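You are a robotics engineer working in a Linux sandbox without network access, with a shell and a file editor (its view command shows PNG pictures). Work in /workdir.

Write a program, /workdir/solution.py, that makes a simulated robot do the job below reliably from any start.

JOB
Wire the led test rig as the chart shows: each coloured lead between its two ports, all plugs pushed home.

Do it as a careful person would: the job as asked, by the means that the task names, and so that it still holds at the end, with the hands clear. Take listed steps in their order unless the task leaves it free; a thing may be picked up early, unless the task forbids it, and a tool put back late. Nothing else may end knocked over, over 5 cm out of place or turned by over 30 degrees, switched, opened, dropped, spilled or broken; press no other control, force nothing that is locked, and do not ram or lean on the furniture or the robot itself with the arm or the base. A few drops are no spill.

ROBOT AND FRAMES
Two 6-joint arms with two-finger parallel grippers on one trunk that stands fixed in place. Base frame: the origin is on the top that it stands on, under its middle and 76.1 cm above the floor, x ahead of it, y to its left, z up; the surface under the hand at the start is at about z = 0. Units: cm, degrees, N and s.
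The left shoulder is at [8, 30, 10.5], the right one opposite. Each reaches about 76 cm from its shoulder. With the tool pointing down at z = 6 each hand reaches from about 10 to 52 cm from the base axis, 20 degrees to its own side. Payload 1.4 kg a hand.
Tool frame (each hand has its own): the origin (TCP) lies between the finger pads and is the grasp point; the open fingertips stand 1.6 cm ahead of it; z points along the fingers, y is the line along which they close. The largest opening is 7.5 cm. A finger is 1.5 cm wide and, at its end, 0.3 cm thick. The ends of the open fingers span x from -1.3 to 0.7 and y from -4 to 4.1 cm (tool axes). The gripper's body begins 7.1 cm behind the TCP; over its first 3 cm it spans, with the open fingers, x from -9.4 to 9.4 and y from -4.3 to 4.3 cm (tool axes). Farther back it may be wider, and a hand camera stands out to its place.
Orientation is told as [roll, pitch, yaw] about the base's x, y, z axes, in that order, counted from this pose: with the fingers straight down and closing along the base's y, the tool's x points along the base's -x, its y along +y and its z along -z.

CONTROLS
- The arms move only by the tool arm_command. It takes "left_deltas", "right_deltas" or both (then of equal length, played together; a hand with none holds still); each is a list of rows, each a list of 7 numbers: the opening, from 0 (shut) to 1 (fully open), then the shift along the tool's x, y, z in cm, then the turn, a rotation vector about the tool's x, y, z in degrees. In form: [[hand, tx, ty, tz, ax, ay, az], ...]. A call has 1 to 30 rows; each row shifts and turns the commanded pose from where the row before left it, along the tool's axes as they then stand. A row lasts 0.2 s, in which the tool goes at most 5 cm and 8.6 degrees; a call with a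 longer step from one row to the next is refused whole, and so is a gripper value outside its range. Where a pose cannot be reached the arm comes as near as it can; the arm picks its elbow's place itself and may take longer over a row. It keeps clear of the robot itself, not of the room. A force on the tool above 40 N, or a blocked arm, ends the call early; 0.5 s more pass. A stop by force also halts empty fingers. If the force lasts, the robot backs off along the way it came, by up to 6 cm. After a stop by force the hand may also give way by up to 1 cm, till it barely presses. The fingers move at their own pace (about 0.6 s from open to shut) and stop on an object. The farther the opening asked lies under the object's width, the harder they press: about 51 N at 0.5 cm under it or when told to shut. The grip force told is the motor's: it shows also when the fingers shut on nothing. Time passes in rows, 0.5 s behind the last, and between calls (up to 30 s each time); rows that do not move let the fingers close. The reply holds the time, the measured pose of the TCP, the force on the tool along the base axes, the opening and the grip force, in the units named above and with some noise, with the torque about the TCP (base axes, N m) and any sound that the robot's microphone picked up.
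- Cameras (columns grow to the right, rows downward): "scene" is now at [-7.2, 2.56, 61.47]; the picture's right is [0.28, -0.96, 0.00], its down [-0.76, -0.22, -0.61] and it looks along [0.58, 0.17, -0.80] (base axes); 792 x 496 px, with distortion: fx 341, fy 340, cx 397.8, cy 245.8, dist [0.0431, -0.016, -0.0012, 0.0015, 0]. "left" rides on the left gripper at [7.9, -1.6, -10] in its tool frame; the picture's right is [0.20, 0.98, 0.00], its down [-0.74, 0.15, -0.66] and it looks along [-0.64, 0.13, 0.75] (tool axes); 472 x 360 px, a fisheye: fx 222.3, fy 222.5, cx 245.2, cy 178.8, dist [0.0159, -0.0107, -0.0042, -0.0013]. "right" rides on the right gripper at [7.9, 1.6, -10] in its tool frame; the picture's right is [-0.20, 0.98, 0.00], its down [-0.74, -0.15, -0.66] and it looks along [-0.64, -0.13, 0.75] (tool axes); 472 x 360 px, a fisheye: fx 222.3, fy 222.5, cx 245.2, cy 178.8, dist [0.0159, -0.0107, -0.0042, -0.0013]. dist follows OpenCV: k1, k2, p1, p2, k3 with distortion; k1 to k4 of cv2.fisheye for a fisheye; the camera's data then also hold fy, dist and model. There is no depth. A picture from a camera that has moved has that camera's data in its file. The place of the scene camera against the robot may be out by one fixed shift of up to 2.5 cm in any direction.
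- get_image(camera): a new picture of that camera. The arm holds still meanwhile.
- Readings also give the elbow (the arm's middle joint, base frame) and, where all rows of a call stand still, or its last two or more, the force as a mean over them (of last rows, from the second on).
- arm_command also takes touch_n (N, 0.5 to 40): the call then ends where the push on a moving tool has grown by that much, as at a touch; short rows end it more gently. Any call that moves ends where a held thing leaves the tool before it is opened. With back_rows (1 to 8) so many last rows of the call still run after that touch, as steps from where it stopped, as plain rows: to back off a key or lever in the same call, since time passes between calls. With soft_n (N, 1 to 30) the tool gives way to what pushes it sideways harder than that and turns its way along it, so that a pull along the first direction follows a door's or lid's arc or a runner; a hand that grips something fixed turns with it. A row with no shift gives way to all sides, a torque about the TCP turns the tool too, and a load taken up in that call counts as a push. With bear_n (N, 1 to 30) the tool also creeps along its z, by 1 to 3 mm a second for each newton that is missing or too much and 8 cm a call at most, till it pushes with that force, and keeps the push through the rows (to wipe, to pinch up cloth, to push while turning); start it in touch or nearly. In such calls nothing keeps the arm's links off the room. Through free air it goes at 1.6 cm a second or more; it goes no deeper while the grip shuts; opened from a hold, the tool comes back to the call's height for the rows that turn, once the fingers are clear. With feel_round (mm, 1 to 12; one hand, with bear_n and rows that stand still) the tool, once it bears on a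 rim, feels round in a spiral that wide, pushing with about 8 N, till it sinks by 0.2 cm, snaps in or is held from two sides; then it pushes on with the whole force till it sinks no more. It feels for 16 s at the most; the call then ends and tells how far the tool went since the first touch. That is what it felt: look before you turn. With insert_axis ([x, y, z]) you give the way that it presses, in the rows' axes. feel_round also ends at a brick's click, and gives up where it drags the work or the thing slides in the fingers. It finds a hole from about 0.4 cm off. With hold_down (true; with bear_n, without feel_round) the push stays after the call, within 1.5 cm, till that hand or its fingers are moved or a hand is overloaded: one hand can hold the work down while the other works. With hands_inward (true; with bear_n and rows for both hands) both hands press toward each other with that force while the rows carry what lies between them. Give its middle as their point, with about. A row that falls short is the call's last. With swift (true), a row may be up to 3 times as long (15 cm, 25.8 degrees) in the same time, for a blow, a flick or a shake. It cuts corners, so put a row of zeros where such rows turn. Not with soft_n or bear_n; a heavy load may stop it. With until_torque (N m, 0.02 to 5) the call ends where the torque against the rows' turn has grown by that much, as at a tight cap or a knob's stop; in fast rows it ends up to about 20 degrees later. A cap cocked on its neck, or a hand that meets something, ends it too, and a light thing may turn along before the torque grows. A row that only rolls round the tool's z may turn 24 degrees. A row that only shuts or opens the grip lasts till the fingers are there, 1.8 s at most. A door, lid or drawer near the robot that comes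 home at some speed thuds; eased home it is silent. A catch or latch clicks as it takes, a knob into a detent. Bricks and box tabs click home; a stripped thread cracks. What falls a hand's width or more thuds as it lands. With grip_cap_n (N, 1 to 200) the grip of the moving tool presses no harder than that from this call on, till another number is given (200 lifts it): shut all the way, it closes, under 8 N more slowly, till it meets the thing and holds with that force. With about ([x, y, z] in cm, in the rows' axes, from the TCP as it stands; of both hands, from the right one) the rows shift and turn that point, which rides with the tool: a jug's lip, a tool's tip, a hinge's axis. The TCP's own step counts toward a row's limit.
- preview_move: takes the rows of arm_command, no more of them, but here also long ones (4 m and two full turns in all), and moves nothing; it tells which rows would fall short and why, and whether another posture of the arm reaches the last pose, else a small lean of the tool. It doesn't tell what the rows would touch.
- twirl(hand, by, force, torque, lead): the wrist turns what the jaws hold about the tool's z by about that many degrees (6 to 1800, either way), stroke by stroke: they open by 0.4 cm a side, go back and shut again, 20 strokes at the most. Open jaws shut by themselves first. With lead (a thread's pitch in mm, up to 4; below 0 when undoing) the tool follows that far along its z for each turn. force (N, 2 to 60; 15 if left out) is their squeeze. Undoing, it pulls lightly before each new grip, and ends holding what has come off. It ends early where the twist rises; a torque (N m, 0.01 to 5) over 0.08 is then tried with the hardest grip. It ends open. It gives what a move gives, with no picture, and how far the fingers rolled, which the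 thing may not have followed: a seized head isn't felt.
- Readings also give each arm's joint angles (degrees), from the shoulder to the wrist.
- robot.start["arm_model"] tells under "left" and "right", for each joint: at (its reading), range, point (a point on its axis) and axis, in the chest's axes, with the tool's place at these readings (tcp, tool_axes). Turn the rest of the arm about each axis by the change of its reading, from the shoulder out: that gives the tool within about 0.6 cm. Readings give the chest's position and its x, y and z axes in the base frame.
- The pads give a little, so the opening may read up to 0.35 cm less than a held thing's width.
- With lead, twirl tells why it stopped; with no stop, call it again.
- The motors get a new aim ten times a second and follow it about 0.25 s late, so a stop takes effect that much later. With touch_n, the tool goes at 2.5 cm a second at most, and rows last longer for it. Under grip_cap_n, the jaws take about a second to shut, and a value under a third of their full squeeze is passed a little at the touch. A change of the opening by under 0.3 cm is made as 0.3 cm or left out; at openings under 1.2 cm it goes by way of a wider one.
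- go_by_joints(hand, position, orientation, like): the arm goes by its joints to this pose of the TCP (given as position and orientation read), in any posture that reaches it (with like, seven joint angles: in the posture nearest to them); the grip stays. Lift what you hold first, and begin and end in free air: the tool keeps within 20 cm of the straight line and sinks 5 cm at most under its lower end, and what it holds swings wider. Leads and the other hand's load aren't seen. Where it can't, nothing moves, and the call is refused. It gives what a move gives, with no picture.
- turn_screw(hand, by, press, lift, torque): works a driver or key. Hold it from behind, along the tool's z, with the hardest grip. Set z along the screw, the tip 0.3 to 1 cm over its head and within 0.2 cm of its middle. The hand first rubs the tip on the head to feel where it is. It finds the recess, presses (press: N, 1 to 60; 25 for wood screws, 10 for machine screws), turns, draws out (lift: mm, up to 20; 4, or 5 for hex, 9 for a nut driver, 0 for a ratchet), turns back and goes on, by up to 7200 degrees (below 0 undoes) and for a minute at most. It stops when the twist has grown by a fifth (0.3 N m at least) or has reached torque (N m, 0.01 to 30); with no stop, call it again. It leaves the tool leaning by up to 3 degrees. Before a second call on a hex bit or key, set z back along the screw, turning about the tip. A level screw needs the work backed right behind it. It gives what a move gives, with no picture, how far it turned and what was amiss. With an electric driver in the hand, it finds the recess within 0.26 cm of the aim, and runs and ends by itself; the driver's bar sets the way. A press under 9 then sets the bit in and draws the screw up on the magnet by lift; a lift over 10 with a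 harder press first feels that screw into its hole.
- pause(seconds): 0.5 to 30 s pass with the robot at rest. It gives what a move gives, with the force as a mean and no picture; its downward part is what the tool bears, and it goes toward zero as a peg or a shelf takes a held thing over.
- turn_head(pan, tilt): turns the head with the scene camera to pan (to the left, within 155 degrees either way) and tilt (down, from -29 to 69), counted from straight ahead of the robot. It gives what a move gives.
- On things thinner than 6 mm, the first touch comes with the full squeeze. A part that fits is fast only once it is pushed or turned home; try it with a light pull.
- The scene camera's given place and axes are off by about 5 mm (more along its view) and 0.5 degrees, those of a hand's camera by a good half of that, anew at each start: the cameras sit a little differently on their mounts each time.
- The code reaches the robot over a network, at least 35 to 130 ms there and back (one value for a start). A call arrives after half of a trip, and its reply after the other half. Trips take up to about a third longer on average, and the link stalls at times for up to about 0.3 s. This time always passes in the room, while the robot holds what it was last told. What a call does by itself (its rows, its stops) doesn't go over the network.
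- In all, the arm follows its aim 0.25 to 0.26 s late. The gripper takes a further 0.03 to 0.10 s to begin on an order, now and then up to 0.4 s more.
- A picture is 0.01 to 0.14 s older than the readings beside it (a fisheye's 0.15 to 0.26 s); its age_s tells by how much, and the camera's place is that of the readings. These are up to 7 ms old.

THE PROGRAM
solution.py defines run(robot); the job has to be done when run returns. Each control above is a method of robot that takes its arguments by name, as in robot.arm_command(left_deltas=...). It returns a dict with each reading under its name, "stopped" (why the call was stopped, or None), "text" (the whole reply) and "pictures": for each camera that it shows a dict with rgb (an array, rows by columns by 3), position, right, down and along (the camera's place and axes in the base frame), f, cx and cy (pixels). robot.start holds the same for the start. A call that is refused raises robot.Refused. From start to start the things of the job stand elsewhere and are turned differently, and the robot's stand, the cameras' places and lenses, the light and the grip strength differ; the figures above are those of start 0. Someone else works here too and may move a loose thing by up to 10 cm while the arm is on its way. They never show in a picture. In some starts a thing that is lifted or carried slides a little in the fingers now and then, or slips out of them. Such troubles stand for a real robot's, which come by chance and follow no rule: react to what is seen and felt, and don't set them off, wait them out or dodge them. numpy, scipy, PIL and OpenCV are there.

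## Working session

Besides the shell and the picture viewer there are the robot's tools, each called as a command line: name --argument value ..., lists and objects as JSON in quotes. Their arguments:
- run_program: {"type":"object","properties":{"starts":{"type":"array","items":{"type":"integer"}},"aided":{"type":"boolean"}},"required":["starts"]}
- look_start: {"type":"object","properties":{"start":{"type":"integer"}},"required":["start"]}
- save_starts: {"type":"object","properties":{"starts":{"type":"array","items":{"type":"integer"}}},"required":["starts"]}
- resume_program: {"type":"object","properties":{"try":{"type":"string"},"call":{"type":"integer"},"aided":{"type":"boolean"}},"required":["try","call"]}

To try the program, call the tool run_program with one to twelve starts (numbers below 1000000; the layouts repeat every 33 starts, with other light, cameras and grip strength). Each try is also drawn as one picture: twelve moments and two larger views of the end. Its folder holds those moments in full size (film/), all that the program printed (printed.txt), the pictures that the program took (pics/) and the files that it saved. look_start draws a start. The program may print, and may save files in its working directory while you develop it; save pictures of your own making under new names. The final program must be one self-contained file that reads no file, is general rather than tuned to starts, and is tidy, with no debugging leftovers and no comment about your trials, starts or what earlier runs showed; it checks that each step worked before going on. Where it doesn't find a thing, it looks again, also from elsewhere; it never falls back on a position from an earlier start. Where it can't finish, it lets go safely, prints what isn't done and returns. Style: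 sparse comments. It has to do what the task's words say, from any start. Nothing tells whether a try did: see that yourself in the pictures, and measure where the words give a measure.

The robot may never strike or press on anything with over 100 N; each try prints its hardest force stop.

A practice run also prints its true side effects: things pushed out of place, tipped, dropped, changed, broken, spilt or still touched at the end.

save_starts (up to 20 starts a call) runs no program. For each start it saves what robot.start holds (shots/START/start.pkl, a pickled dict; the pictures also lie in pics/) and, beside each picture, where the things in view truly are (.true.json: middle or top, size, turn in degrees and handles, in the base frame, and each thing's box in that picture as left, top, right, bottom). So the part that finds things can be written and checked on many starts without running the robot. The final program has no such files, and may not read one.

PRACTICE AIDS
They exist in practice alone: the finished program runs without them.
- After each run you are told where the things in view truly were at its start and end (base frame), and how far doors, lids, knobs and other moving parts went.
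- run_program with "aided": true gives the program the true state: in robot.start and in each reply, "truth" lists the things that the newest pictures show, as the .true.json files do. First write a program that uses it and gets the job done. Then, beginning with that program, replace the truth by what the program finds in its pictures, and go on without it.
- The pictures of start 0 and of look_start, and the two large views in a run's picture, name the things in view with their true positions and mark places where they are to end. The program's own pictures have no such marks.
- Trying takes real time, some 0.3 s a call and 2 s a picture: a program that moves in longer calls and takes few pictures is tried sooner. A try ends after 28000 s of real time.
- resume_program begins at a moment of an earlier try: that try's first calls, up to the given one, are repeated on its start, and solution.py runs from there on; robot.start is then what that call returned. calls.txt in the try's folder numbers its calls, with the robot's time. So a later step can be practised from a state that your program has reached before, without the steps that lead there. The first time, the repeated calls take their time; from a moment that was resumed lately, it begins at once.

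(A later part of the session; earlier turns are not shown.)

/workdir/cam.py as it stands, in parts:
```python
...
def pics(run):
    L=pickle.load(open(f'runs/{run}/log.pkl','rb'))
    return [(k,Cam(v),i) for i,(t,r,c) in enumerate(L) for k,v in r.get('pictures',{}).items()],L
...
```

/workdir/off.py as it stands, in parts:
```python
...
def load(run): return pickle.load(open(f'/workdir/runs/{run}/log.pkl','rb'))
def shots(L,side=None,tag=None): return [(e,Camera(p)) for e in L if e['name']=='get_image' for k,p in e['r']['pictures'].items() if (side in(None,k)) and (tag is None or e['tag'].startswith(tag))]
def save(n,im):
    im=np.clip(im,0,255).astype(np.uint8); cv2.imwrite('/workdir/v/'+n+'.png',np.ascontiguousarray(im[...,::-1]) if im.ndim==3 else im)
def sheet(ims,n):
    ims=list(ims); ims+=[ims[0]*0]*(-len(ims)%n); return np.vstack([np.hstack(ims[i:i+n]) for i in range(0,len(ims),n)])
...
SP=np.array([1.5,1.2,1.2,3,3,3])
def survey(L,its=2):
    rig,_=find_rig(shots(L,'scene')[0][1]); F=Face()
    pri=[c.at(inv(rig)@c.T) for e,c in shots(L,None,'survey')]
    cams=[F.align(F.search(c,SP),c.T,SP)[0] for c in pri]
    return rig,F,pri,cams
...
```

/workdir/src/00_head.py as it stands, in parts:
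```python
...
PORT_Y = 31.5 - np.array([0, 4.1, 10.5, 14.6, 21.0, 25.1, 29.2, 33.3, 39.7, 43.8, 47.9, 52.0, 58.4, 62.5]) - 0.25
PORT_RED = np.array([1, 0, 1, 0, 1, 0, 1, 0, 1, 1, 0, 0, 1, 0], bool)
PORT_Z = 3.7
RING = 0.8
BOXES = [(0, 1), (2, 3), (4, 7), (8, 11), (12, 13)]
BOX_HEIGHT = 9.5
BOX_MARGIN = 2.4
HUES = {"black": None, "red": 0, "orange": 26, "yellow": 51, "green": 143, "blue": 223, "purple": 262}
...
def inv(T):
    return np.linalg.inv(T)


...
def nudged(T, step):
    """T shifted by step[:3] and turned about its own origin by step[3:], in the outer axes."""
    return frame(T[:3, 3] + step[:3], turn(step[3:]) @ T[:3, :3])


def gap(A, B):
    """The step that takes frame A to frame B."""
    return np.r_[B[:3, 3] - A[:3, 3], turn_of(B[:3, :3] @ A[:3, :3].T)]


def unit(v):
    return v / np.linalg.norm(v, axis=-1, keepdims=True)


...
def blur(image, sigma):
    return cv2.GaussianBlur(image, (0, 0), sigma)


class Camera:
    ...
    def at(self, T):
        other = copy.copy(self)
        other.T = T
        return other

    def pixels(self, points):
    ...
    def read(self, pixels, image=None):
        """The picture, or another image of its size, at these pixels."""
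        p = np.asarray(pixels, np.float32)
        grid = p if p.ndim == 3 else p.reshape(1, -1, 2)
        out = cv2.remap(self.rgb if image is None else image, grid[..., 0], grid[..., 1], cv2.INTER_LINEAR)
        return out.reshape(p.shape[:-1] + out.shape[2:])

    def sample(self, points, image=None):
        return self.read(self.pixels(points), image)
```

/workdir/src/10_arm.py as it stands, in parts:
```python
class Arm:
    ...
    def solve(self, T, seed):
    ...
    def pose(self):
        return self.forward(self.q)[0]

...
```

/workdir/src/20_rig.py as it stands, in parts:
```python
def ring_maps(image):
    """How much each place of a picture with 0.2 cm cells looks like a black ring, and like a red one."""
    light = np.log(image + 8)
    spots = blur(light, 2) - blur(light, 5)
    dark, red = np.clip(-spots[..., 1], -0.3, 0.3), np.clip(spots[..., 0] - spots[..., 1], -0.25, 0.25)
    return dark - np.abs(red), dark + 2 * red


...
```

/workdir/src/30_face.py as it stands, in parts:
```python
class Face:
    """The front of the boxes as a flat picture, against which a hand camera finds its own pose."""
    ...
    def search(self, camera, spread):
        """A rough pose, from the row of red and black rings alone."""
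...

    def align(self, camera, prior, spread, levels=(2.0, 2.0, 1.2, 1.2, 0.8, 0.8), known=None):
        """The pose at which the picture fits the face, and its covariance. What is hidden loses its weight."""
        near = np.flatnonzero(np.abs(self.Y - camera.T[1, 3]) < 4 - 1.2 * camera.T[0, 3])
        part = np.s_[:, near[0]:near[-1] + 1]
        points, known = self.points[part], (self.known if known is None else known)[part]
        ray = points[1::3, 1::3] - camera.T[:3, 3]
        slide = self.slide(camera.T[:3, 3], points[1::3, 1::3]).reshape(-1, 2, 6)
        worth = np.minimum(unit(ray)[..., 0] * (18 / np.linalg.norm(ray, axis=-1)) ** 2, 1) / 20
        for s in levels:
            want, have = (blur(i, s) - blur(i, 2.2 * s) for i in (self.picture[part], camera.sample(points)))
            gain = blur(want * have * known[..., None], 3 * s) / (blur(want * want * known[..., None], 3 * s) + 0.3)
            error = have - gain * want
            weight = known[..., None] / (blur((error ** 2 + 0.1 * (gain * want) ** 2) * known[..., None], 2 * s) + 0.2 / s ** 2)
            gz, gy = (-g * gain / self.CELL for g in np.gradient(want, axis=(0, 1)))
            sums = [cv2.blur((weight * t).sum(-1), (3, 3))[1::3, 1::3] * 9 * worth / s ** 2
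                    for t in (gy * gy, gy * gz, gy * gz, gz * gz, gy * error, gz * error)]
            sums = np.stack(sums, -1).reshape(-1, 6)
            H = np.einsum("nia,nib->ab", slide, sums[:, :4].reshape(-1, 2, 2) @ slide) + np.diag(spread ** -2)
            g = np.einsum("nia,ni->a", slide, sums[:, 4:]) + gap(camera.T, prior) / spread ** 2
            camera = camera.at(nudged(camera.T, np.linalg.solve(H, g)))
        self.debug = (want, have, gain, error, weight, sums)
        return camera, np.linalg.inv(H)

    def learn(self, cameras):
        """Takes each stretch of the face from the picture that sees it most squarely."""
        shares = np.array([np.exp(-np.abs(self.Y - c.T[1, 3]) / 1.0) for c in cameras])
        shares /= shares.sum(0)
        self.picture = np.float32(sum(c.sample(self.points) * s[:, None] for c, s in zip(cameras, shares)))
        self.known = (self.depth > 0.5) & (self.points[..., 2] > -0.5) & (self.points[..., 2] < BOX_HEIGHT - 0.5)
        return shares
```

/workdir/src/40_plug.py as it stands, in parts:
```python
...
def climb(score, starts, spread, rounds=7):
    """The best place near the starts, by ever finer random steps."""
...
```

View /workdir/v/b.png

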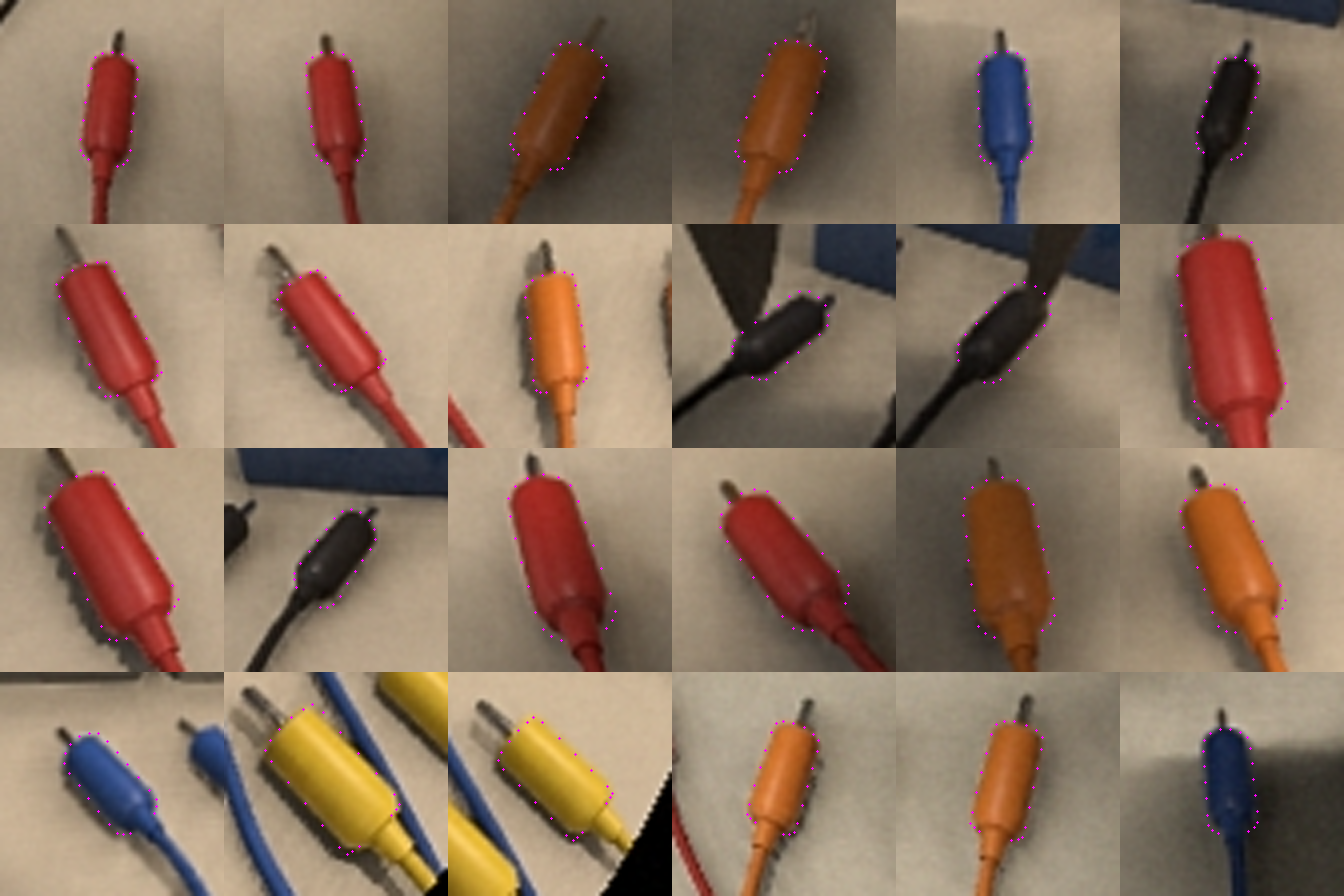

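```bash
cd /workdir && python3 - <<'E'
p='/workdir/src/00_head.py'; s=open(p).read()
import re
s=re.sub(r"PORT_Y = .*\n","PORT_Y = 32.05 - np.cumsum([0, 4.2, 6.575, 4.2, 6.575, 4.2, 4.2, 4.2, 6.575, 4.2, 4.2, 4.2, 6.575, 4.2])\n",s)
s=s.replace("PORT_Z = 3.7","PORT_Z = 3.8").replace("BOX_MARGIN = 2.4","BOX_MARGIN = 2.45").replace("RING = 0.8","RING = 0.82").replace("BOX_HEIGHT = 9.5","BOX_HEIGHT = 9.7")
open(p,'w').write(s)
p='/workdir/src/30_face.py'; s=open(p).read()
s=s.replace("        return shares\n","").replace(", known=None):","):").replace("(self.known if known is None else known)[part]","self.known[part]")
open(p,'w').write(s)
p='/workdir/off.py'; s=open(p).read()
s=s.replace("F.align(F.search(c,SP),c.T,SP)[0]","F.align(F.search(c,SP),c.T,SP,(2,2,2,1.2,1.2,1.2,.8,.8))[0]")
open(p,'w').write(s)
E
cat > t6.py <<'E'
from off import *
out={}; RES=[]; pics=[]
for s in (0,7,14,19,23,30):
    st,L=load(f'010_start{s}')
    rig,F,pri,cams=survey(L); print(s,'r',np.array([gap(p.T,c.T)[4] for c,p in zip(cams,pri)]))
    for c in cams:
        row=np.full((14,2),np.nan)
        for i,y in enumerate(PORT_Y):
            if abs(y-c.T[1,3])>18: continue
            o=np.zeros(2); a=np.linspace(0,2*np.pi,48,endpoint=False); n=np.c_[np.cos(a),np.sin(a)]
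            def sc(O,k):
                P=lambda r: np.concatenate([np.zeros((len(O),48,1)),O[:,None]+r*n+[y,PORT_Z]],-1)
                return np.linalg.norm(c.sample(P(.72))-c.sample(P(.92)),axis=-1).mean(1)
            row[i]=climb(sc,o,np.array([.05,.05]),5)[0]
        RES.append(row)
    F.learn(cams); V=[]; pics.append(F.picture)
    for side,k in(('left',1),('right',3)):
        err=gap(pri[k].T,cams[k].T)
        for j,(e,c) in enumerate(shots(L,side)):
            c=c.at(inv(rig)@c.T)
            if j<2: c2=cams[k-1+j]
            else:
                c2,cov=F.align(c.at(nudged(c.T,err)),nudged(c.T,err),SP,(4,4,3,3,2,2,2,1.2,1.2,1.2,.8,.8)); err=gap(c.T,c2.T)
            V.append((side,e['tag'],e['n'],c.T,c2.T))
    out[s]=(rig,F.picture,V)
pickle.dump(out,open('v/track.pkl','wb'))
np.set_printoptions(precision=3); print(np.nanmedian(RES,0).T); print(np.nanstd(RES,0).T)
m=np.mean(pics,0); im=cv2.resize(m,None,fx=4,fy=4,interpolation=cv2.INTER_CUBIC); save('b',np.vstack([im[:,:1440],im[:,1440:]]))
g=np.linalg.norm(np.gradient(m,axis=0),axis=-1)
for y in (30,19,2,-12,-30):
    k=int((36-y)*10); p=g[:,k-5:k+5].mean(1); 
    def pk(a,b): i=a+p[a:b].argmax(); return Face.Z[i]-.1*(p[i-1]-p[i+1])/(2*(p[i-1]-2*p[i]+p[i+1]))
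    print(y,pk(2,14).round(2),pk(95,112).round(2))
g=np.linalg.norm(np.gradient(m,axis=1),axis=-1)[20:95].mean(0); p=g
for a,b in BOXES:
    def pk(y): k=int((36-y)*10); i=k-4+p[k-4:k+5].argmax(); return Face.Y[i]-.1*(p[i-1]-p[i+1])/(2*(p[i-1]-2*p[i]+p[i+1]))
    print((pk(PORT_Y[a]+2.45)-PORT_Y[a]).round(2),(PORT_Y[b]-pk(PORT_Y[b]-2.45)).round(2),end=' | ')
E
python3 t6.py; python3 t7.py
```

```text
0 r [ 1.46 -0.03 -0.99 -1.66]
7 r [ 2.21  0.36 -2.86 -3.59]
14 r [-2.27 -4.52  1.   -1.91]
19 r [ 2.85 -0.79  1.72 -0.69]
23 r [ 3.19 -0.09  1.57 -0.65]
30 r [ 1.56  0.1  -0.68 -2.03]
[[-0.022  0.061 -0.017  0.035  0.048  0.023 -0.02  -0.06   0.041  0.017 -0.001 -0.049  0.015  0.043]
 [ 0.006  0.005  0.001  0.003 -0.002 -0.005 -0.002 -0.005 -0.004 -0.004  0.001  0.006  0.013  0.013]]
[[0.083 0.048 0.1   0.062 0.027 0.021 0.02  0.022 0.107 0.143 0.173 0.174 0.114 0.096]
 [0.012 0.007 0.007 0.006 0.007 0.009 0.006 0.006 0.009 0.015 0.02  0.019 0.031 0.035]]
30 9.7 -0.01
19 9.9 -0.04
2 9.89 -0.1
-12 9.89 -0.11
-30 9.78 -0.03
2.44 2.64 | 2.53 2.52 | 2.42 2.53 | 2.47 2.49 | 2.57 2.45 | 0 32 shift [-0.06 -0.12] yaw 0.28 scale 1.0004 dz 0.19 mad [0.04 0.03] head -0.4518300842424736 0.6222141937052186 0.591193048467162
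7 29 shift [-0.5   1.44] yaw 0.59 scale 0.9923 dz 0.06 mad [0.07 0.06] head -0.6266971693213486 0.5145635200685983 0.6151628964400809
14 29 shift [-1.7   0.98] yaw 0.07 scale 0.9922 dz -0.02 mad [0.17 0.13] head -1.1371849750438265 1.2662099537835516 0.5127685315692481
19 25 shift [-0.53 -0.73] yaw 0.68 scale 0.989 dz 0.21 mad [0.17 0.2 ] head -1.3014770438560568 1.215631251595699 0.59079890340686
23 28 shift [ 0.33 -0.88] yaw 0.13 scale 1.0071 dz 0.18 mad [0.23 0.47] head -1.9926395436903492 0.8119928713328146 0.5880391551178104
30 12 shift [-4.3  -0.19] yaw -3.36 scale 0.9471 dz -1.07 mad [0.62 0.32] head 0.09144395033815034 1.6892628704744705 0.4816352821638661
```

```bash
cd /workdir
sed -i 's/^        RES.append(row)/        RES.append(row); print("   ",np.round(row[:,0]*100))/' t6.py && python3 t6.py | head -32
```

```text
0 r [ 1.46 -0.03 -0.99 -1.66]
    [-2.  5. -7. -2.  3.  8. nan nan nan nan nan nan nan nan]
    [nan nan  3.  6.  4.  3. -2. -6.  0. nan nan nan nan nan]
    [nan nan nan nan nan nan nan nan  8.  6.  5.  4.  3.  5.]
    [nan nan nan nan  9.  6.  1. -2.  9.  5. -0. -5. nan nan]
7 r [ 2.21  0.36 -2.86 -3.59]
    [-1.  7. -3.  1.  2. nan nan nan nan nan nan nan nan nan]
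    [ nan  nan  25.  18.   6.  -0.  -5. -10.   3.  nan  nan  nan  nan  nan]
    [nan nan nan nan nan nan nan nan  8.  3. -0. -1.  0.  3.]
    [nan nan nan nan 11.  4. -2. -6.  4.  2. -0. nan nan nan]
14 r [-2.27 -4.52  1.   -1.91]
    [-4.  5. -5. -0.  0.  1. nan nan nan nan nan nan nan nan]
    [nan nan 19. 16.  5.  0. -4. -8.  2. -0. nan nan nan nan]
    [nan nan nan nan nan nan nan nan  5.  1.  0. -1. -0.  4.]
    [nan nan nan nan  6.  3.  2. -6.  9.  2. -1. -7. nan nan]
19 r [ 2.85 -0.79  1.72 -0.69]
    [-2.  7. -5. -0.  1.  2. nan nan nan nan nan nan nan nan]
    [nan nan  4.  4.  4.  1. -2. -7.  2. -8. nan nan nan nan]
    [nan nan nan nan nan nan nan nan 21. 30. 29. 29. 29. 19.]
    [ nan  nan  nan  nan   3.   2.  -2.  -7.  -2. -14. -29. -32.  nan  nan]
23 r [ 3.19 -0.09  1.57 -0.65]
    [-1.  7. -6. -1.  0.  1. nan nan nan nan nan nan nan nan]
    [nan nan  3.  5.  4.  2. -2. -5.  4. -3. nan nan nan nan]
    [ nan  nan  nan  nan  nan  nan  nan  nan -32. -32. -31. -22.  -7.   3.]
    [nan nan nan nan  6.  0. -2. -2. 19. 26. 29. 30. nan nan]
30 r [ 1.56  0.1  -0.68 -2.03]
    [-24.  -6.  -7.   3.   6.   4.  nan  nan  nan  nan  nan  nan  nan  nan]
    [ nan  nan  -0.   5.   5.   4.  -0.  -6.  -4. -18.  nan  nan  nan  nan]
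    [nan nan nan nan nan nan nan nan  2. -6. -6. -6.  9. 28.]
    [nan nan nan nan  7.  3.  1. -3.  7.  5.  0. -5. nan nan]
[[-0.022  0.061 -0.017  0.035  0.048  0.023 -0.02  -0.06   0.041  0.017 -0.001 -0.049  0.015  0.043]
 [ 0.006  0.005  0.001  0.003 -0.002 -0.005 -0.002 -0.005 -0.004 -0.004  0.001  0.006  0.013  0.013]]
```

View /workdir/v/b.png

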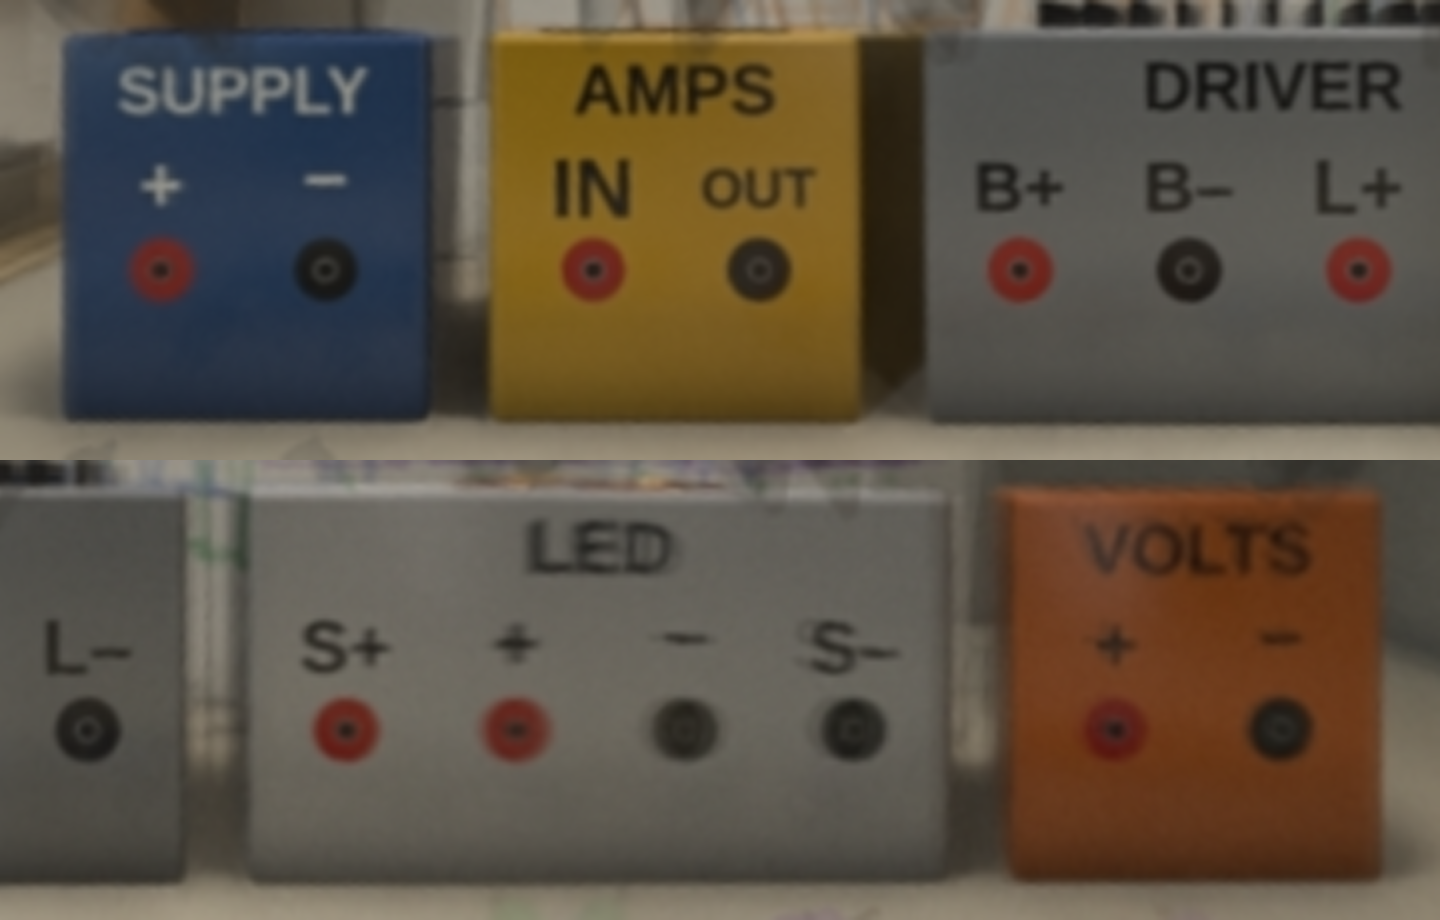

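```bash
cd /workdir && cat > src/30_face.py <<'E'


def slide(eye, points):
    """How points of the face shift in y and z, per cm and degree that the camera is nudged."""
    ray = points - eye
    v = np.stack([np.broadcast_to(e, ray.shape) for e in np.eye(3)] + [np.radians(np.cross(e, ray)) for e in np.eye(3)], -1)
    return v[..., 1:, :] - (ray[..., 1:] / ray[..., :1])[..., None] * v[..., :1, :]


def search_ports(camera, spread):
    """A rough pose of a hand camera, from the row of red and black rings alone."""
    cell, rng = 0.2, np.random.default_rng(0)
    y, z = np.meshgrid(np.arange(-45, 45, cell), np.arange(-6, 14, cell))
    for scale in (1, 0.3):
        maps = ring_maps(camera.sample(np.dstack([0 * y, y, z])))
        seen = np.flatnonzero(np.abs(PORT_Y - camera.T[1, 3]) < -1.1 * camera.T[0, 3])
        shift = slide(camera.T[:3, 3], PORTS)
        steps = rng.normal(size=(150000, 6)) * scale
        for jitter in (0.2, 0.1, 0.05, 0.02):
            score = -0.02 * np.sum(steps ** 2, 1)
            for i in seen:
                u, v = np.rint((PORTS[i, 1:] - steps * spread @ shift[i].T - [y[0, 0], z[0, 0]]) / cell).astype(int).T
                score += maps[int(PORT_RED[i])][v.clip(0, y.shape[0] - 1), u.clip(0, y.shape[1] - 1)]
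            best = steps[np.argsort(-score)[:200]]
            steps = np.vstack([best, np.repeat(best, 100, 0) + rng.normal(size=(20000, 6)) * jitter * scale])
        camera = camera.at(nudged(camera.T, best[0] * spread))
    return camera


def match(patch, window):
    """The patch's offset from the window's middle in rows and columns, and the share of the contrast that it explains."""
    fit = spread = 0
    for want, have in zip(cv2.split(patch), cv2.split(window - window.mean((0, 1)))):
        want, flat = want - want.mean(), np.ones_like(want)
        fit = fit + cv2.matchTemplate(have, want, cv2.TM_CCORR) ** 2 / (np.sum(want * want) + 1)
        spread = spread + cv2.matchTemplate(have * have, flat, cv2.TM_CCORR) - cv2.matchTemplate(have, flat, cv2.TM_CCORR) ** 2 / flat.size
    share = fit / (spread + 4 * patch.size)
    peak = np.unravel_index(share.argmax(), share.shape)
    offset = np.zeros(2)
    for axis, (line, i) in enumerate(zip((share[:, peak[1]], share[peak[0]]), peak)):
        if 0 < i < len(line) - 1:
            offset[axis] = i - len(line) // 2 + (line[i - 1] - line[i + 1]) / (2 * (line[i - 1] - 2 * line[i] + line[i + 1]) - 1e-9)
        elif len(line) > 1:
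            return offset, 0.0
    return offset, share[peak]


class Face:
    """The front of the boxes as a flat picture, against which a hand camera finds its own pose.

    A mark is a patch of it: y, z, half its width and height, and whether it tells y and z."""

    CELL = 0.1
    Y, Z = np.arange(39, -39, -CELL), np.arange(12.5, -3.5, -CELL)

    def __init__(self):
        y, z = np.meshgrid(self.Y, self.Z)
        self.points = np.dstack([0 * y, y, z])
        edges = np.array([(PORT_Y[a] + BOX_MARGIN, PORT_Y[b] - BOX_MARGIN) for a, b in BOXES])
        ring = RING - np.hypot(np.abs(y[..., None] - PORT_Y).min(-1), z - PORT_Z)
        box = np.max([np.minimum(left - y, y - right) for left, right in edges], 0)
        shape = sum(np.clip(d / self.CELL + 0.5, 0, 1) for d in (ring, box, ring - RING + HOLE)[:2])
        self.picture = blur(np.float32(np.dstack([100 * shape] * 3)), 0.8)
        self.rings = [(y, PORT_Z, 1.1, 1.1, 1, 1) for y in PORT_Y]
        self.marks = [(y, z, 0.4, 0.8, 1, 0) for y in edges.ravel() for z in (1.4, 3.1, 4.8, 6.5, 8.2)]

    def learn(self, cameras):
        """Takes each stretch of the face, with its lettering, from the picture that sees it most squarely."""
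        shares = np.array([np.exp(-np.abs(self.Y - c.T[1, 3]) / 0.7) for c in cameras])
        self.picture = blur(np.float32(sum(c.sample(self.points) * s[:, None] for c, s in zip(cameras, shares / shares.sum(0)))), 0.7)
        self.marks = [(y, PORT_Z + 2.1, 1.6, 1.0, 1, 1) for y in PORT_Y] + [(y, 0, 1.2, 0.4, 0, 1) for y in PORT_Y]
        self.marks += [((PORT_Y[a] + PORT_Y[b]) / 2 + d, PORT_Z + 4.5, 1.2, 0.8, 1, 1) for a, b in BOXES for d in (-2, 0, 2)]

    def offsets(self, camera, reach, hidden):
        """Each mark that is seen: its place, how far off it shows in y and z, and how sure that is."""
        seen, eye, found = blur(camera.sample(self.points), 0.7), camera.T[:3, 3], []
        for y, z, wide, high, tells_y, tells_z in [m for i, m in enumerate(self.rings) if i not in hidden] + self.marks:
            ray = np.array([0, y, z]) - eye
            blurred = np.linalg.norm(ray) / unit(ray)[0] / camera.f[0]
            if unit(ray)[0] > 0.45:
                u, v, w, h, a, b = np.rint(np.array([self.Y[0] - y, self.Z[0] - z, wide, high, reach * tells_y, reach * tells_z]) / self.CELL).astype(int)
                offset, share = match(self.picture[v - h:v + h + 1, u - w:u + w + 1], seen[v - h - b:v + h + b + 1, u - w - a:u + w + a + 1])
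                if share > 0.6:
                    doubt = (blurred * (0.15 + 1.0 * (1 - share)) + 0.005) * (1 if tells_y and tells_z else 3)
                    found.append([0, y, z, *(-offset[::-1] * self.CELL), tells_y / doubt, tells_z / doubt])
        return np.split(np.reshape(found, (-1, 7)), [3, 5], 1)

    def align(self, camera, prior, spread, hidden=(), reaches=(1.5, 0.5, 0.3)):
        """The camera where its picture fits the face, the covariance of its pose, and how many marks agree."""
        for reach in reaches:
            points, offsets, sureness = self.offsets(camera, reach, hidden)
            A, step = slide(camera.T[:3, 3], points), np.zeros(6)
            for slack in reach * 0.6 ** np.arange(12):
                misses = offsets + A @ step
                weights = sureness ** 2 / (1 + (slack * sureness) ** 2)
                weights /= (1 + np.sum(weights * misses ** 2, 1, keepdims=True) / 9) ** 2
                H = np.einsum("nia,ni,nib->ab", A, weights, A) + np.diag(spread ** -2.0)
                step = np.linalg.solve(H, gap(camera.T, prior) / spread ** 2 - np.einsum("nia,ni->a", A, weights * offsets))
            camera = camera.at(nudged(camera.T, step))
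        self.debug = points, misses, sureness
        return camera, np.linalg.inv(H), int(np.sum((np.abs(misses * sureness).max(1) < 3) & (sureness.min(1) > 0)))
E
python3 - <<'E'
p='/workdir/src/00_head.py'; s=open(p).read()
import re
s=re.sub(r"PORT_Y = .*\n","PORT_Y = 32.05 - np.cumsum([0, 4.13, 6.66, 4.15, 6.57, 4.235, 4.235, 4.235, 6.47, 4.235, 4.235, 4.235, 6.52, 4.16])\n",s)
s=s.replace("RING = 0.82\n","PORTS = np.c_[0 * PORT_Y, PORT_Y, 0 * PORT_Y + PORT_Z]\nRING = 0.81\n").replace("BOX_MARGIN = 2.45","BOX_MARGIN = 2.48")
open(p,'w').write(s)
p='/workdir/src/30_face.py'; s=open(p).read()
s=s.replace("(ring, box, ring - RING + HOLE)[:2]","(ring, box)")
open(p,'w').write(s)
p='/workdir/off.py'; s=open(p).read()
s=s.replace("F.align(F.search(c,SP),c.T,SP,(2,2,2,1.2,1.2,1.2,.8,.8))[0]","F.align(search_ports(c,SP),c.T,SP,reaches=(.6,.4,.3))[0]")
open(p,'w').write(s)
E
cat > t6.py <<'E'
from off import *
import time
out={}; RES=[]; pics=[]; OBS=[]
for s in (0,7,14,19,23,30):
    st,L=load(f'010_start{s}')
    rig,F,pri,cams=survey(L); print(s,'r',np.array([gap(p.T,c.T)[4] for c,p in zip(cams,pri)]))
    for c in cams:
        P,o,su=F.offsets(c,.3,()); row=np.full((14,2),np.nan)
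        for p,oo,ss in zip(P,o,su):
            if ss.min()>0: row[np.abs(PORT_Y-p[1]).argmin()]=oo; OBS.append((len(RES),c.T[:3,3],p,oo,ss))
        RES.append(row)
    F.learn(cams); V=[]; pics.append(F.picture); txt=[]
    for side,k in(('left',1),('right',3)):
        err=gap(pri[k].T,cams[k].T)
        for j,(e,c) in enumerate(shots(L,side)):
            c=c.at(inv(rig)@c.T)
            if j<2: c2=cams[k-1+j]
            else:
                t=time.time(); c2,cov,n=F.align(c.at(nudged(c.T,err)),nudged(c.T,err),SP); err=gap(c.T,c2.T); P,m,su=F.debug
                txt.append(f'{n}/{(su.min(1)>0).sum()}:{np.median(np.abs(m*su)[su>0]):.1f}')
            V.append((side,e['tag'],e['n'],c.T,c2.T))
    out[s]=(rig,F.picture,V); print('  ',*txt,round(time.time()-t,2))
pickle.dump(out,open('v/track.pkl','wb'))
np.set_printoptions(precision=3); print(np.nanmedian(RES,0).T); print(np.nanstd(RES,0).T)
n=len(RES); A=[];b=[]
for k,eye,p,o,ss in OBS:
    for ax in(0,1):
        r=np.zeros(6*n+14); r[6*k:6*k+6]=slide(eye,p)[ax]
        if ax==0: r[6*n+np.abs(PORT_Y-p[1]).argmin()]=-1
        A.append(r*ss[ax]); b.append(-o[ax]*ss[ax])
A=np.array(A); b=np.array(b); reg=np.diag(np.r_[np.tile([.1,.1,.1,.1,3,.1],n),np.ones(14)*1.])
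x=np.linalg.lstsq(np.vstack([A,reg]),np.r_[b,np.zeros(len(reg))],rcond=None)[0]; print(-np.diff(PORT_Y+x[-14:]),np.std(A@x-b))
m=np.mean(pics,0); im=cv2.resize(m[15:135,25:-25],None,fx=3,fy=3,interpolation=cv2.INTER_CUBIC); save('b',np.vstack([im[:,:1095],im[:,1095:]]))
E
python3 t6.py; python3 t7.py
```

```text
0 r [ 1.07  0.31 -1.27 -2.32]
   31/31:0.4 24/24:0.3 18/18:0.2 28/28:0.3 27/27:0.3 18/18:0.1 13/13:0.1 27/27:0.4 18/18:0.3 13/13:0.2 19/19:0.3 28/28:0.3 18/18:0.2 14/14:0.2 0.2
7 r [ 1.5  -0.14 -2.83 -4.33]
   26/26:0.3 21/21:0.3 16/16:0.2 25/25:0.2 23/23:0.3 18/18:0.2 13/13:0.2 33/33:0.4 0/0:0.1 8/8:0.2 4/4:0.2 31/31:0.3 21/21:0.3 13/13:0.2 0.21
14 r [-2.92 -4.73  0.03 -2.57]
   29/29:0.3 24/24:0.3 21/21:0.3 30/30:0.3 32/32:0.5 21/21:0.3 15/15:0.3 25/25:0.3 19/19:0.2 24/24:0.3 19/19:0.3 27/27:0.4 18/18:0.2 12/12:0.3 0.23
19 r [ 2.16 -0.57  0.44  0.06]
   30/30:0.3 23/23:0.3 17/17:0.2 28/28:0.3 26/26:0.4 18/18:0.1 10/10:0.1 26/26:0.3 18/18:0.2 16/16:0.1 19/19:0.3 25/25:0.3 17/17:0.2 12/12:0.2 0.17
23 r [ 2.59  0.45  1.13 -1.2 ]
   33/33:0.3 22/22:0.3 18/18:0.2 30/30:0.3 28/28:0.4 19/19:0.2 10/10:0.2 27/27:0.2 19/19:0.3 16/16:0.2 15/15:0.4 24/24:0.4 14/14:0.3 11/11:0.3 0.21
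30 r [ 1.15 -0.54 -0.76 -2.83]
   10/10:0.2 9/9:0.2 7/7:0.2 5/5:0.4 8/8:0.3 7/7:0.2 4/4:0.1 26/26:0.3 20/20:0.2 17/17:0.2 17/17:0.3 23/23:0.2 14/14:0.2 13/13:0.2 0.23
[[ 0.057  0.083  0.031  0.005 -0.011  0.016  0.015  0.001  0.008 -0.015 -0.011 -0.005 -0.108 -0.026]
 [ 0.01   0.007 -0.003  0.004  0.005 -0.007  0.001  0.002 -0.001 -0.001  0.003  0.005 -0.016  0.008]]
[[0.065 0.045 0.067 0.063 0.023 0.032 0.028 0.023 0.019 0.018 0.029 0.056 0.079 0.091]
 [0.01  0.022 0.014 0.01  0.014 0.013 0.013 0.015 0.012 0.008 0.006 0.007 0.031 0.008]]
[4.163 6.755 4.186 6.583 4.187 4.203 4.214 6.414 4.222 4.221 4.234 6.661 4.232] 0.260866562963528
0 33 shift [ 0.01 -0.16] yaw 0.31 scale 1.0026 dz 0.27 mad [0.05 0.05] head -0.2945748996753217 0.6554850298032449 0.5784416622849081
7 28 shift [-0.48  1.56] yaw 0.54 scale 0.9887 dz 0.15 mad [0.05 0.08] head -0.8471598183056315 0.7522500601284683 0.5959435679779543
14 28 shift [-1.49  0.7 ] yaw 0.42 scale 1.0044 dz 0.36 mad [0.05 0.12] head -0.5082090262234722 1.4297837602797117 0.5020036389607626
19 24 shift [-0.18 -1.09] yaw 0.47 scale 1.006 dz 0.3 mad [0.04 0.07] head -0.9526847802771745 0.8241228087903929 0.6109991526238954
23 27 shift [ 0.29 -0.92] yaw 0.42 scale 1.0003 dz 0.24 mad [0.04 0.04] head -0.9227962147603674 0.9486162857057161 0.6027502086173308
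30 18 shift [-2.67 -0.32] yaw -1.76 scale 0.9991 dz 0.09 mad [0.21 0.13] head 0.09007646709022943 1.0076231071714226 0.5644846530047618
```

```bash
cd /workdir && cat > t8.py <<'E'
from off import *
out=pickle.load(open('v/track.pkl','rb')); np.set_printoptions(precision=2)
box=np.array([i for i,(a,b) in enumerate(BOXES) for _ in range(a,b+1)])
Y0=32.1-np.cumsum([0,4.2,6.6,4.2,6.6,4.2,4.2,4.2,6.6,4.2,4.2,4.2,6.6,4.2]); mid=np.array([(Y0[a]+Y0[b])/2 for a,b in BOXES])
for s,(rig,pic,V) in out.items():
    st,L=load(f'010_start{s}'); E={e['n']:(e,c) for e,c in shots(L)}; F=Face(); F.marks=[]; O=[]; C=[]
    for side,tag,n,T0,T in V:
        c=E[n][1].at(T); P,o,su=F.offsets(c,.8,())
        if len(P)<3: continue
        for p,oo,ss in zip(P,o,su): O.append((len(C),np.abs(PORT_Y-p[1]).argmin(),*c.pixels(p+np.r_[0,oo]),ss[0]))
        C.append(c)
    O=np.array(O); k=O[:,0].astype(int); i=O[:,1].astype(int)
    def res(x):
        b=x[:15].reshape(3,5); P=np.c_[b[0][box]-np.radians(b[2][box])*(Y0-mid[box]),Y0+b[1][box],0*Y0+PORT_Z]; r=[]
        for j,c in enumerate(C): r.append((c.at(nudged(c.T,x[15+6*j:21+6*j])).pixels(P[i[k==j]])-O[k==j,2:4]).ravel())
        return np.r_[np.concatenate(r),.05*x[:15],(x[15:].reshape(-1,6)*[.05,.05,.05,.02,.5,.02]).ravel(),10*b[0][2],10*b[1][2],10*(b[0][0]-b[0][4])]
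    x=least_squares(res,np.zeros(15+6*len(C)),loss='soft_l1',f_scale=.2); print(s,len(O),'px',np.median(np.abs(x.fun[:2*len(O)])).round(3),'dx',x.x[:5],'dy',x.x[5:10],'yaw',x.x[10:15])
E
python3 t8.py
```

```text
0 161 px 0.049 dx [0.   0.01 0.   0.   0.  ] dy [ 0.16 -0.01 -0.    0.2   0.19] yaw [-0.31  0.   -0.02  0.05  0.21]
7 145 px 0.052 dx [-0.02 -0.01  0.   -0.01 -0.02] dy [ 0.15 -0.01  0.    0.19  0.18] yaw [-0.44  0.1  -0.03 -0.03  0.07]
14 166 px 0.054 dx [-0.02 -0.01  0.   -0.01 -0.02] dy [ 0.18 -0.01 -0.    0.21  0.22] yaw [ 0.08  0.16 -0.08  0.04  0.25]
19 160 px 0.041 dx [0.01 0.01 0.   0.01 0.01] dy [ 0.2   0.   -0.    0.21  0.21] yaw [-0.05  0.13 -0.03  0.07  0.16]
23 153 px 0.056 dx [-0.01 -0.   -0.    0.02 -0.01] dy [ 0.16 -0.01  0.    0.2   0.25] yaw [-0.25  0.05  0.02  0.08  0.46]
30 137 px 0.042 dx [-0.01 -0.02  0.   -0.01 -0.01] dy [ 0.14 -0.04 -0.    0.2   0.19] yaw [-0.59 -0.04 -0.09  0.07  0.07]
```

```bash
cd /workdir && python3 - <<'E'
p='/workdir/src/00_head.py'; s=open(p).read()
import re
s=re.sub(r"PORT_Y = .*\n","PORT_Y = 32.1 - np.cumsum([0, 4.2, 6.8, 4.2, 6.6, 4.2, 4.2, 4.2, 6.4, 4.2, 4.2, 4.2, 6.6, 4.2])\n",s)
s=s.replace("PORT_Z = 3.8","PORT_Z = 4.0")
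open(p,'w').write(s)
E
cat >> t6.py <<'E'
m=np.mean(pics,0); g=np.linalg.norm(np.gradient(m,axis=0),axis=-1)
def pk(p,k,ax): i=k-5+p[k-5:k+6].argmax(); return (ax[i]-.1*(p[i-1]-p[i+1])/(2*(p[i-1]-2*p[i]+p[i+1]))).round(2)
for y in (30,19,2,-12,-30):
    k=int((39-y)*10); p=g[:,k-5:k+5].mean(1); print(y,pk(p,25,Face.Z),pk(p,123,Face.Z),end=' | ')
p=np.linalg.norm(np.gradient(m,axis=1),axis=-1)[40:115].mean(0); print()
for a,b in BOXES: print((pk(p,int((39-PORT_Y[a]-2.45)*10),Face.Y)-PORT_Y[a]).round(2),(PORT_Y[b]-pk(p,int((39-PORT_Y[b]+2.45)*10),Face.Y)).round(2),end=' | ')
print()
E
python3 t6.py; python3 t7.py
```

```text
0 r [ 0.82 -0.08 -1.24 -2.78]
   35/35:0.1 24/24:0.2 18/18:0.1 33/33:0.1 27/27:0.1 18/18:0.1 13/13:0.1 27/27:0.2 18/18:0.2 14/14:0.2 19/19:0.2 28/28:0.2 18/18:0.3 14/14:0.3 0.2
7 r [ 1.64 -0.48 -2.65 -4.78]
   28/28:0.2 21/21:0.2 16/16:0.1 28/28:0.1 24/24:0.1 18/18:0.2 13/13:0.2 34/34:0.1 0/0:0.0 9/9:0.1 0/0:0.1 9/9:0.1 7/7:0.2 3/3:0.1 0.24
14 r [-3.   -4.55  0.07 -3.57]
   31/31:0.2 26/26:0.2 21/21:0.2 32/32:0.2 32/32:0.3 21/21:0.3 17/17:0.3 25/25:0.2 19/19:0.2 24/24:0.2 19/19:0.2 28/28:0.2 18/18:0.3 12/12:0.3 0.21
19 r [ 2.18 -1.14  0.4  -0.96]
   34/34:0.2 23/23:0.1 17/17:0.1 31/31:0.1 26/26:0.2 18/18:0.1 10/10:0.1 27/27:0.2 20/20:0.1 18/18:0.1 19/19:0.2 25/25:0.2 17/17:0.3 12/12:0.3 0.19
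23 r [ 2.42  0.14  0.73 -2.37]
   33/33:0.2 22/22:0.1 18/18:0.2 30/30:0.2 27/27:0.2 19/19:0.2 10/10:0.1 27/27:0.1 19/19:0.2 17/17:0.2 15/15:0.2 24/24:0.2 15/15:0.3 11/11:0.2 0.2
30 r [ 0.97 -0.56 -0.73 -2.47]
   11/11:0.2 10/10:0.2 7/7:0.1 5/5:0.5 8/8:0.2 7/7:0.2 4/4:0.2 26/26:0.2 20/20:0.2 17/17:0.2 17/17:0.2 23/23:0.2 15/15:0.2 14/14:0.3 0.24
[[ 0.003  0.023  0.027  0.021  0.011  0.016  0.011  0.001 -0.002 -0.008 -0.013 -0.016 -0.029 -0.022]
 [ 0.008  0.008 -0.003  0.004  0.004 -0.006  0.     0.002 -0.002 -0.001  0.004  0.005 -0.024  0.008]]
[[0.026 0.023 0.012 0.008 0.011 0.012 0.027 0.028 0.009 0.007 0.011 0.013 0.027 0.027]
 [0.01  0.021 0.013 0.009 0.014 0.014 0.015 0.015 0.011 0.008 0.005 0.005 0.031 0.007]]
[4.193 6.797 4.203 6.601 4.19  4.203 4.207 6.396 4.202 4.198 4.203 6.609 4.194] 0.2635561306424177
30 10.01 0.15 | 19 10.21 0.12 | 2 10.07 0.15 | -12 10.06 0.17 | -30 10.03 0.16 | 
2.48 2.73 | 2.65 2.54 | 2.4 2.48 | 2.36 2.26 | 2.6 2.52 | 
0 31 shift [-0.3  -0.24] yaw -0.1 scale 0.9973 dz -0.06 mad [0.04 0.03] head 0.0954988715423859 0.5840222087982028 0.6088990236505
7 27 shift [-0.56  1.31] yaw 0.03 scale 0.9942 dz -0.08 mad [0.05 0.08] head -0.3682147893599246 0.48842797299308094 0.6413761273751937
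14 28 shift [-1.77  0.79] yaw -0.09 scale 1.0016 dz 0.02 mad [0.04 0.09] head -0.35919743429207873 0.8948184410484199 0.5265445074582246
19 24 shift [-0.41 -1.01] yaw 0.0 scale 1.004 dz 0.03 mad [0.03 0.08] head -0.3361528935929332 0.671358480580821 0.616998846411845
23 27 shift [ 0.27 -0.81] yaw -0.01 scale 0.9947 dz -0.0 mad [0.02 0.01] head -0.36166540377656453 0.7559127387031199 0.6159151304982845
30 19 shift [-2.78 -0.27] yaw -1.75 scale 0.9932 dz -0.23 mad [0.23 0.13] head -0.1359641217314529 0.9576742117676833 0.566196014140565
```

```bash
cd /workdir && python3 - <<'E'
p='/workdir/src/00_head.py'; s=open(p).read()
import re
a=s.index("PORT_Y ="); b=s.index("HUES")
s=s[:a]+'''PORT_Y = 32.1 - np.cumsum([0, 4.2, 6.8, 4.2, 6.6, 4.2, 4.2, 4.2, 6.4, 4.2, 4.2, 4.2, 6.6, 4.2])
PORT_Z = 4.0
PORTS = np.c_[0 * PORT_Y, PORT_Y, 0 * PORT_Y + PORT_Z]
PORT_RED = np.array([1, 0, 1, 0, 1, 0, 1, 0, 1, 1, 0, 0, 1, 0], bool)
RING = 0.8
BOX_SIDES = np.array([(34.7, 25.3), (23.7, 14.3), (12.7, -4.7), (-6.3, -23.7), (-25.3, -34.7)])
BOX_HEIGHT = 10.0
'''+s[b:]
open(p,'w').write(s)
p='/workdir/src/30_face.py'; s=open(p).read()
s=s.replace("        edges = np.array([(PORT_Y[a] + BOX_MARGIN, PORT_Y[b] - BOX_MARGIN) for a, b in BOXES])\n","").replace("in edges]","in BOX_SIDES]").replace("edges.ravel()","BOX_SIDES.ravel()").replace("((PORT_Y[a] + PORT_Y[b]) / 2 + d, PORT_Z + 4.5, 1.2, 0.8, 1, 1) for a, b in BOXES for","(y + d, PORT_Z + 4.5, 1.2, 0.8, 1, 1) for y in BOX_SIDES.mean(1) for").replace("(y, 0, 1.2, 0.4, 0, 1)","(y, 0.1, 1.2, 0.4, 0, 1)")
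open(p,'w').write(s)
E
sed -i '/^m=np.mean(pics,0); g=/,$d' t6.py
cat > t3.py <<'E'
from off import *
ims=[]
st,L=load('010_start30'); rig,F,pri,cams=survey(L)
for p,c in zip(pri,cams): print(gap(p.T,search_ports(p,SP).T),gap(p.T,c.T))
for c in (pri[0],cams[0],pri[1],cams[1]):
    im=c.sample(F.points).astype(np.uint8).copy()
    for y in PORT_Y: cv2.circle(im,(int((39-y)*10),85),2,(0,255,0),-1)
    ims.append(im)
save('b',sheet(ims,2))
out=pickle.load(open('v/track.pkl','rb'))
for side,tag,n,T0,T in out[7][2][9:]: print(tag,gap(T0,T))
E
python3 t3.py
```

```text
[-2.27 -0.35  0.12 -6.5   0.9  -0.32] [-2.8  -1.19 -0.03 -6.44  0.4   1.33]
[-2.57 -0.82  0.57 -7.13  1.43  1.57] [-2.42 -1.33 -0.08 -6.76 -0.26  2.07]
[-1.18 -1.14  0.13  0.07 -0.43  1.46] [-2.31 -0.16  0.1  -0.04 -0.73 -1.19]
[-1.64  0.5   0.49  0.27 -0.88 -1.06] [-2.08  0.12  0.07  0.64 -2.21 -0.43]
survey [-1.34  0.95  0.31 -2.71 -2.65  1.42]
survey [-1.29  1.99 -0.13  0.25 -4.78  1.48]
top [-0.92  2.15 -0.31  0.91 -4.47  2.47]
top [-0.9   2.15 -0.29 -0.15 -4.51  3.4 ]
top2 [-0.92  5.41 -0.06 -2.31 -4.02  1.31]
top2 [-1.05  5.41 -0.22 -0.6  -3.49  0.37]
near [-1.02  6.05 -0.1   0.13 -4.37  1.8 ]
near [-0.91  5.51 -0.06 -1.77 -4.73  1.44]
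near [-0.98  5.06 -0.11 -3.31 -5.01  1.21]
```

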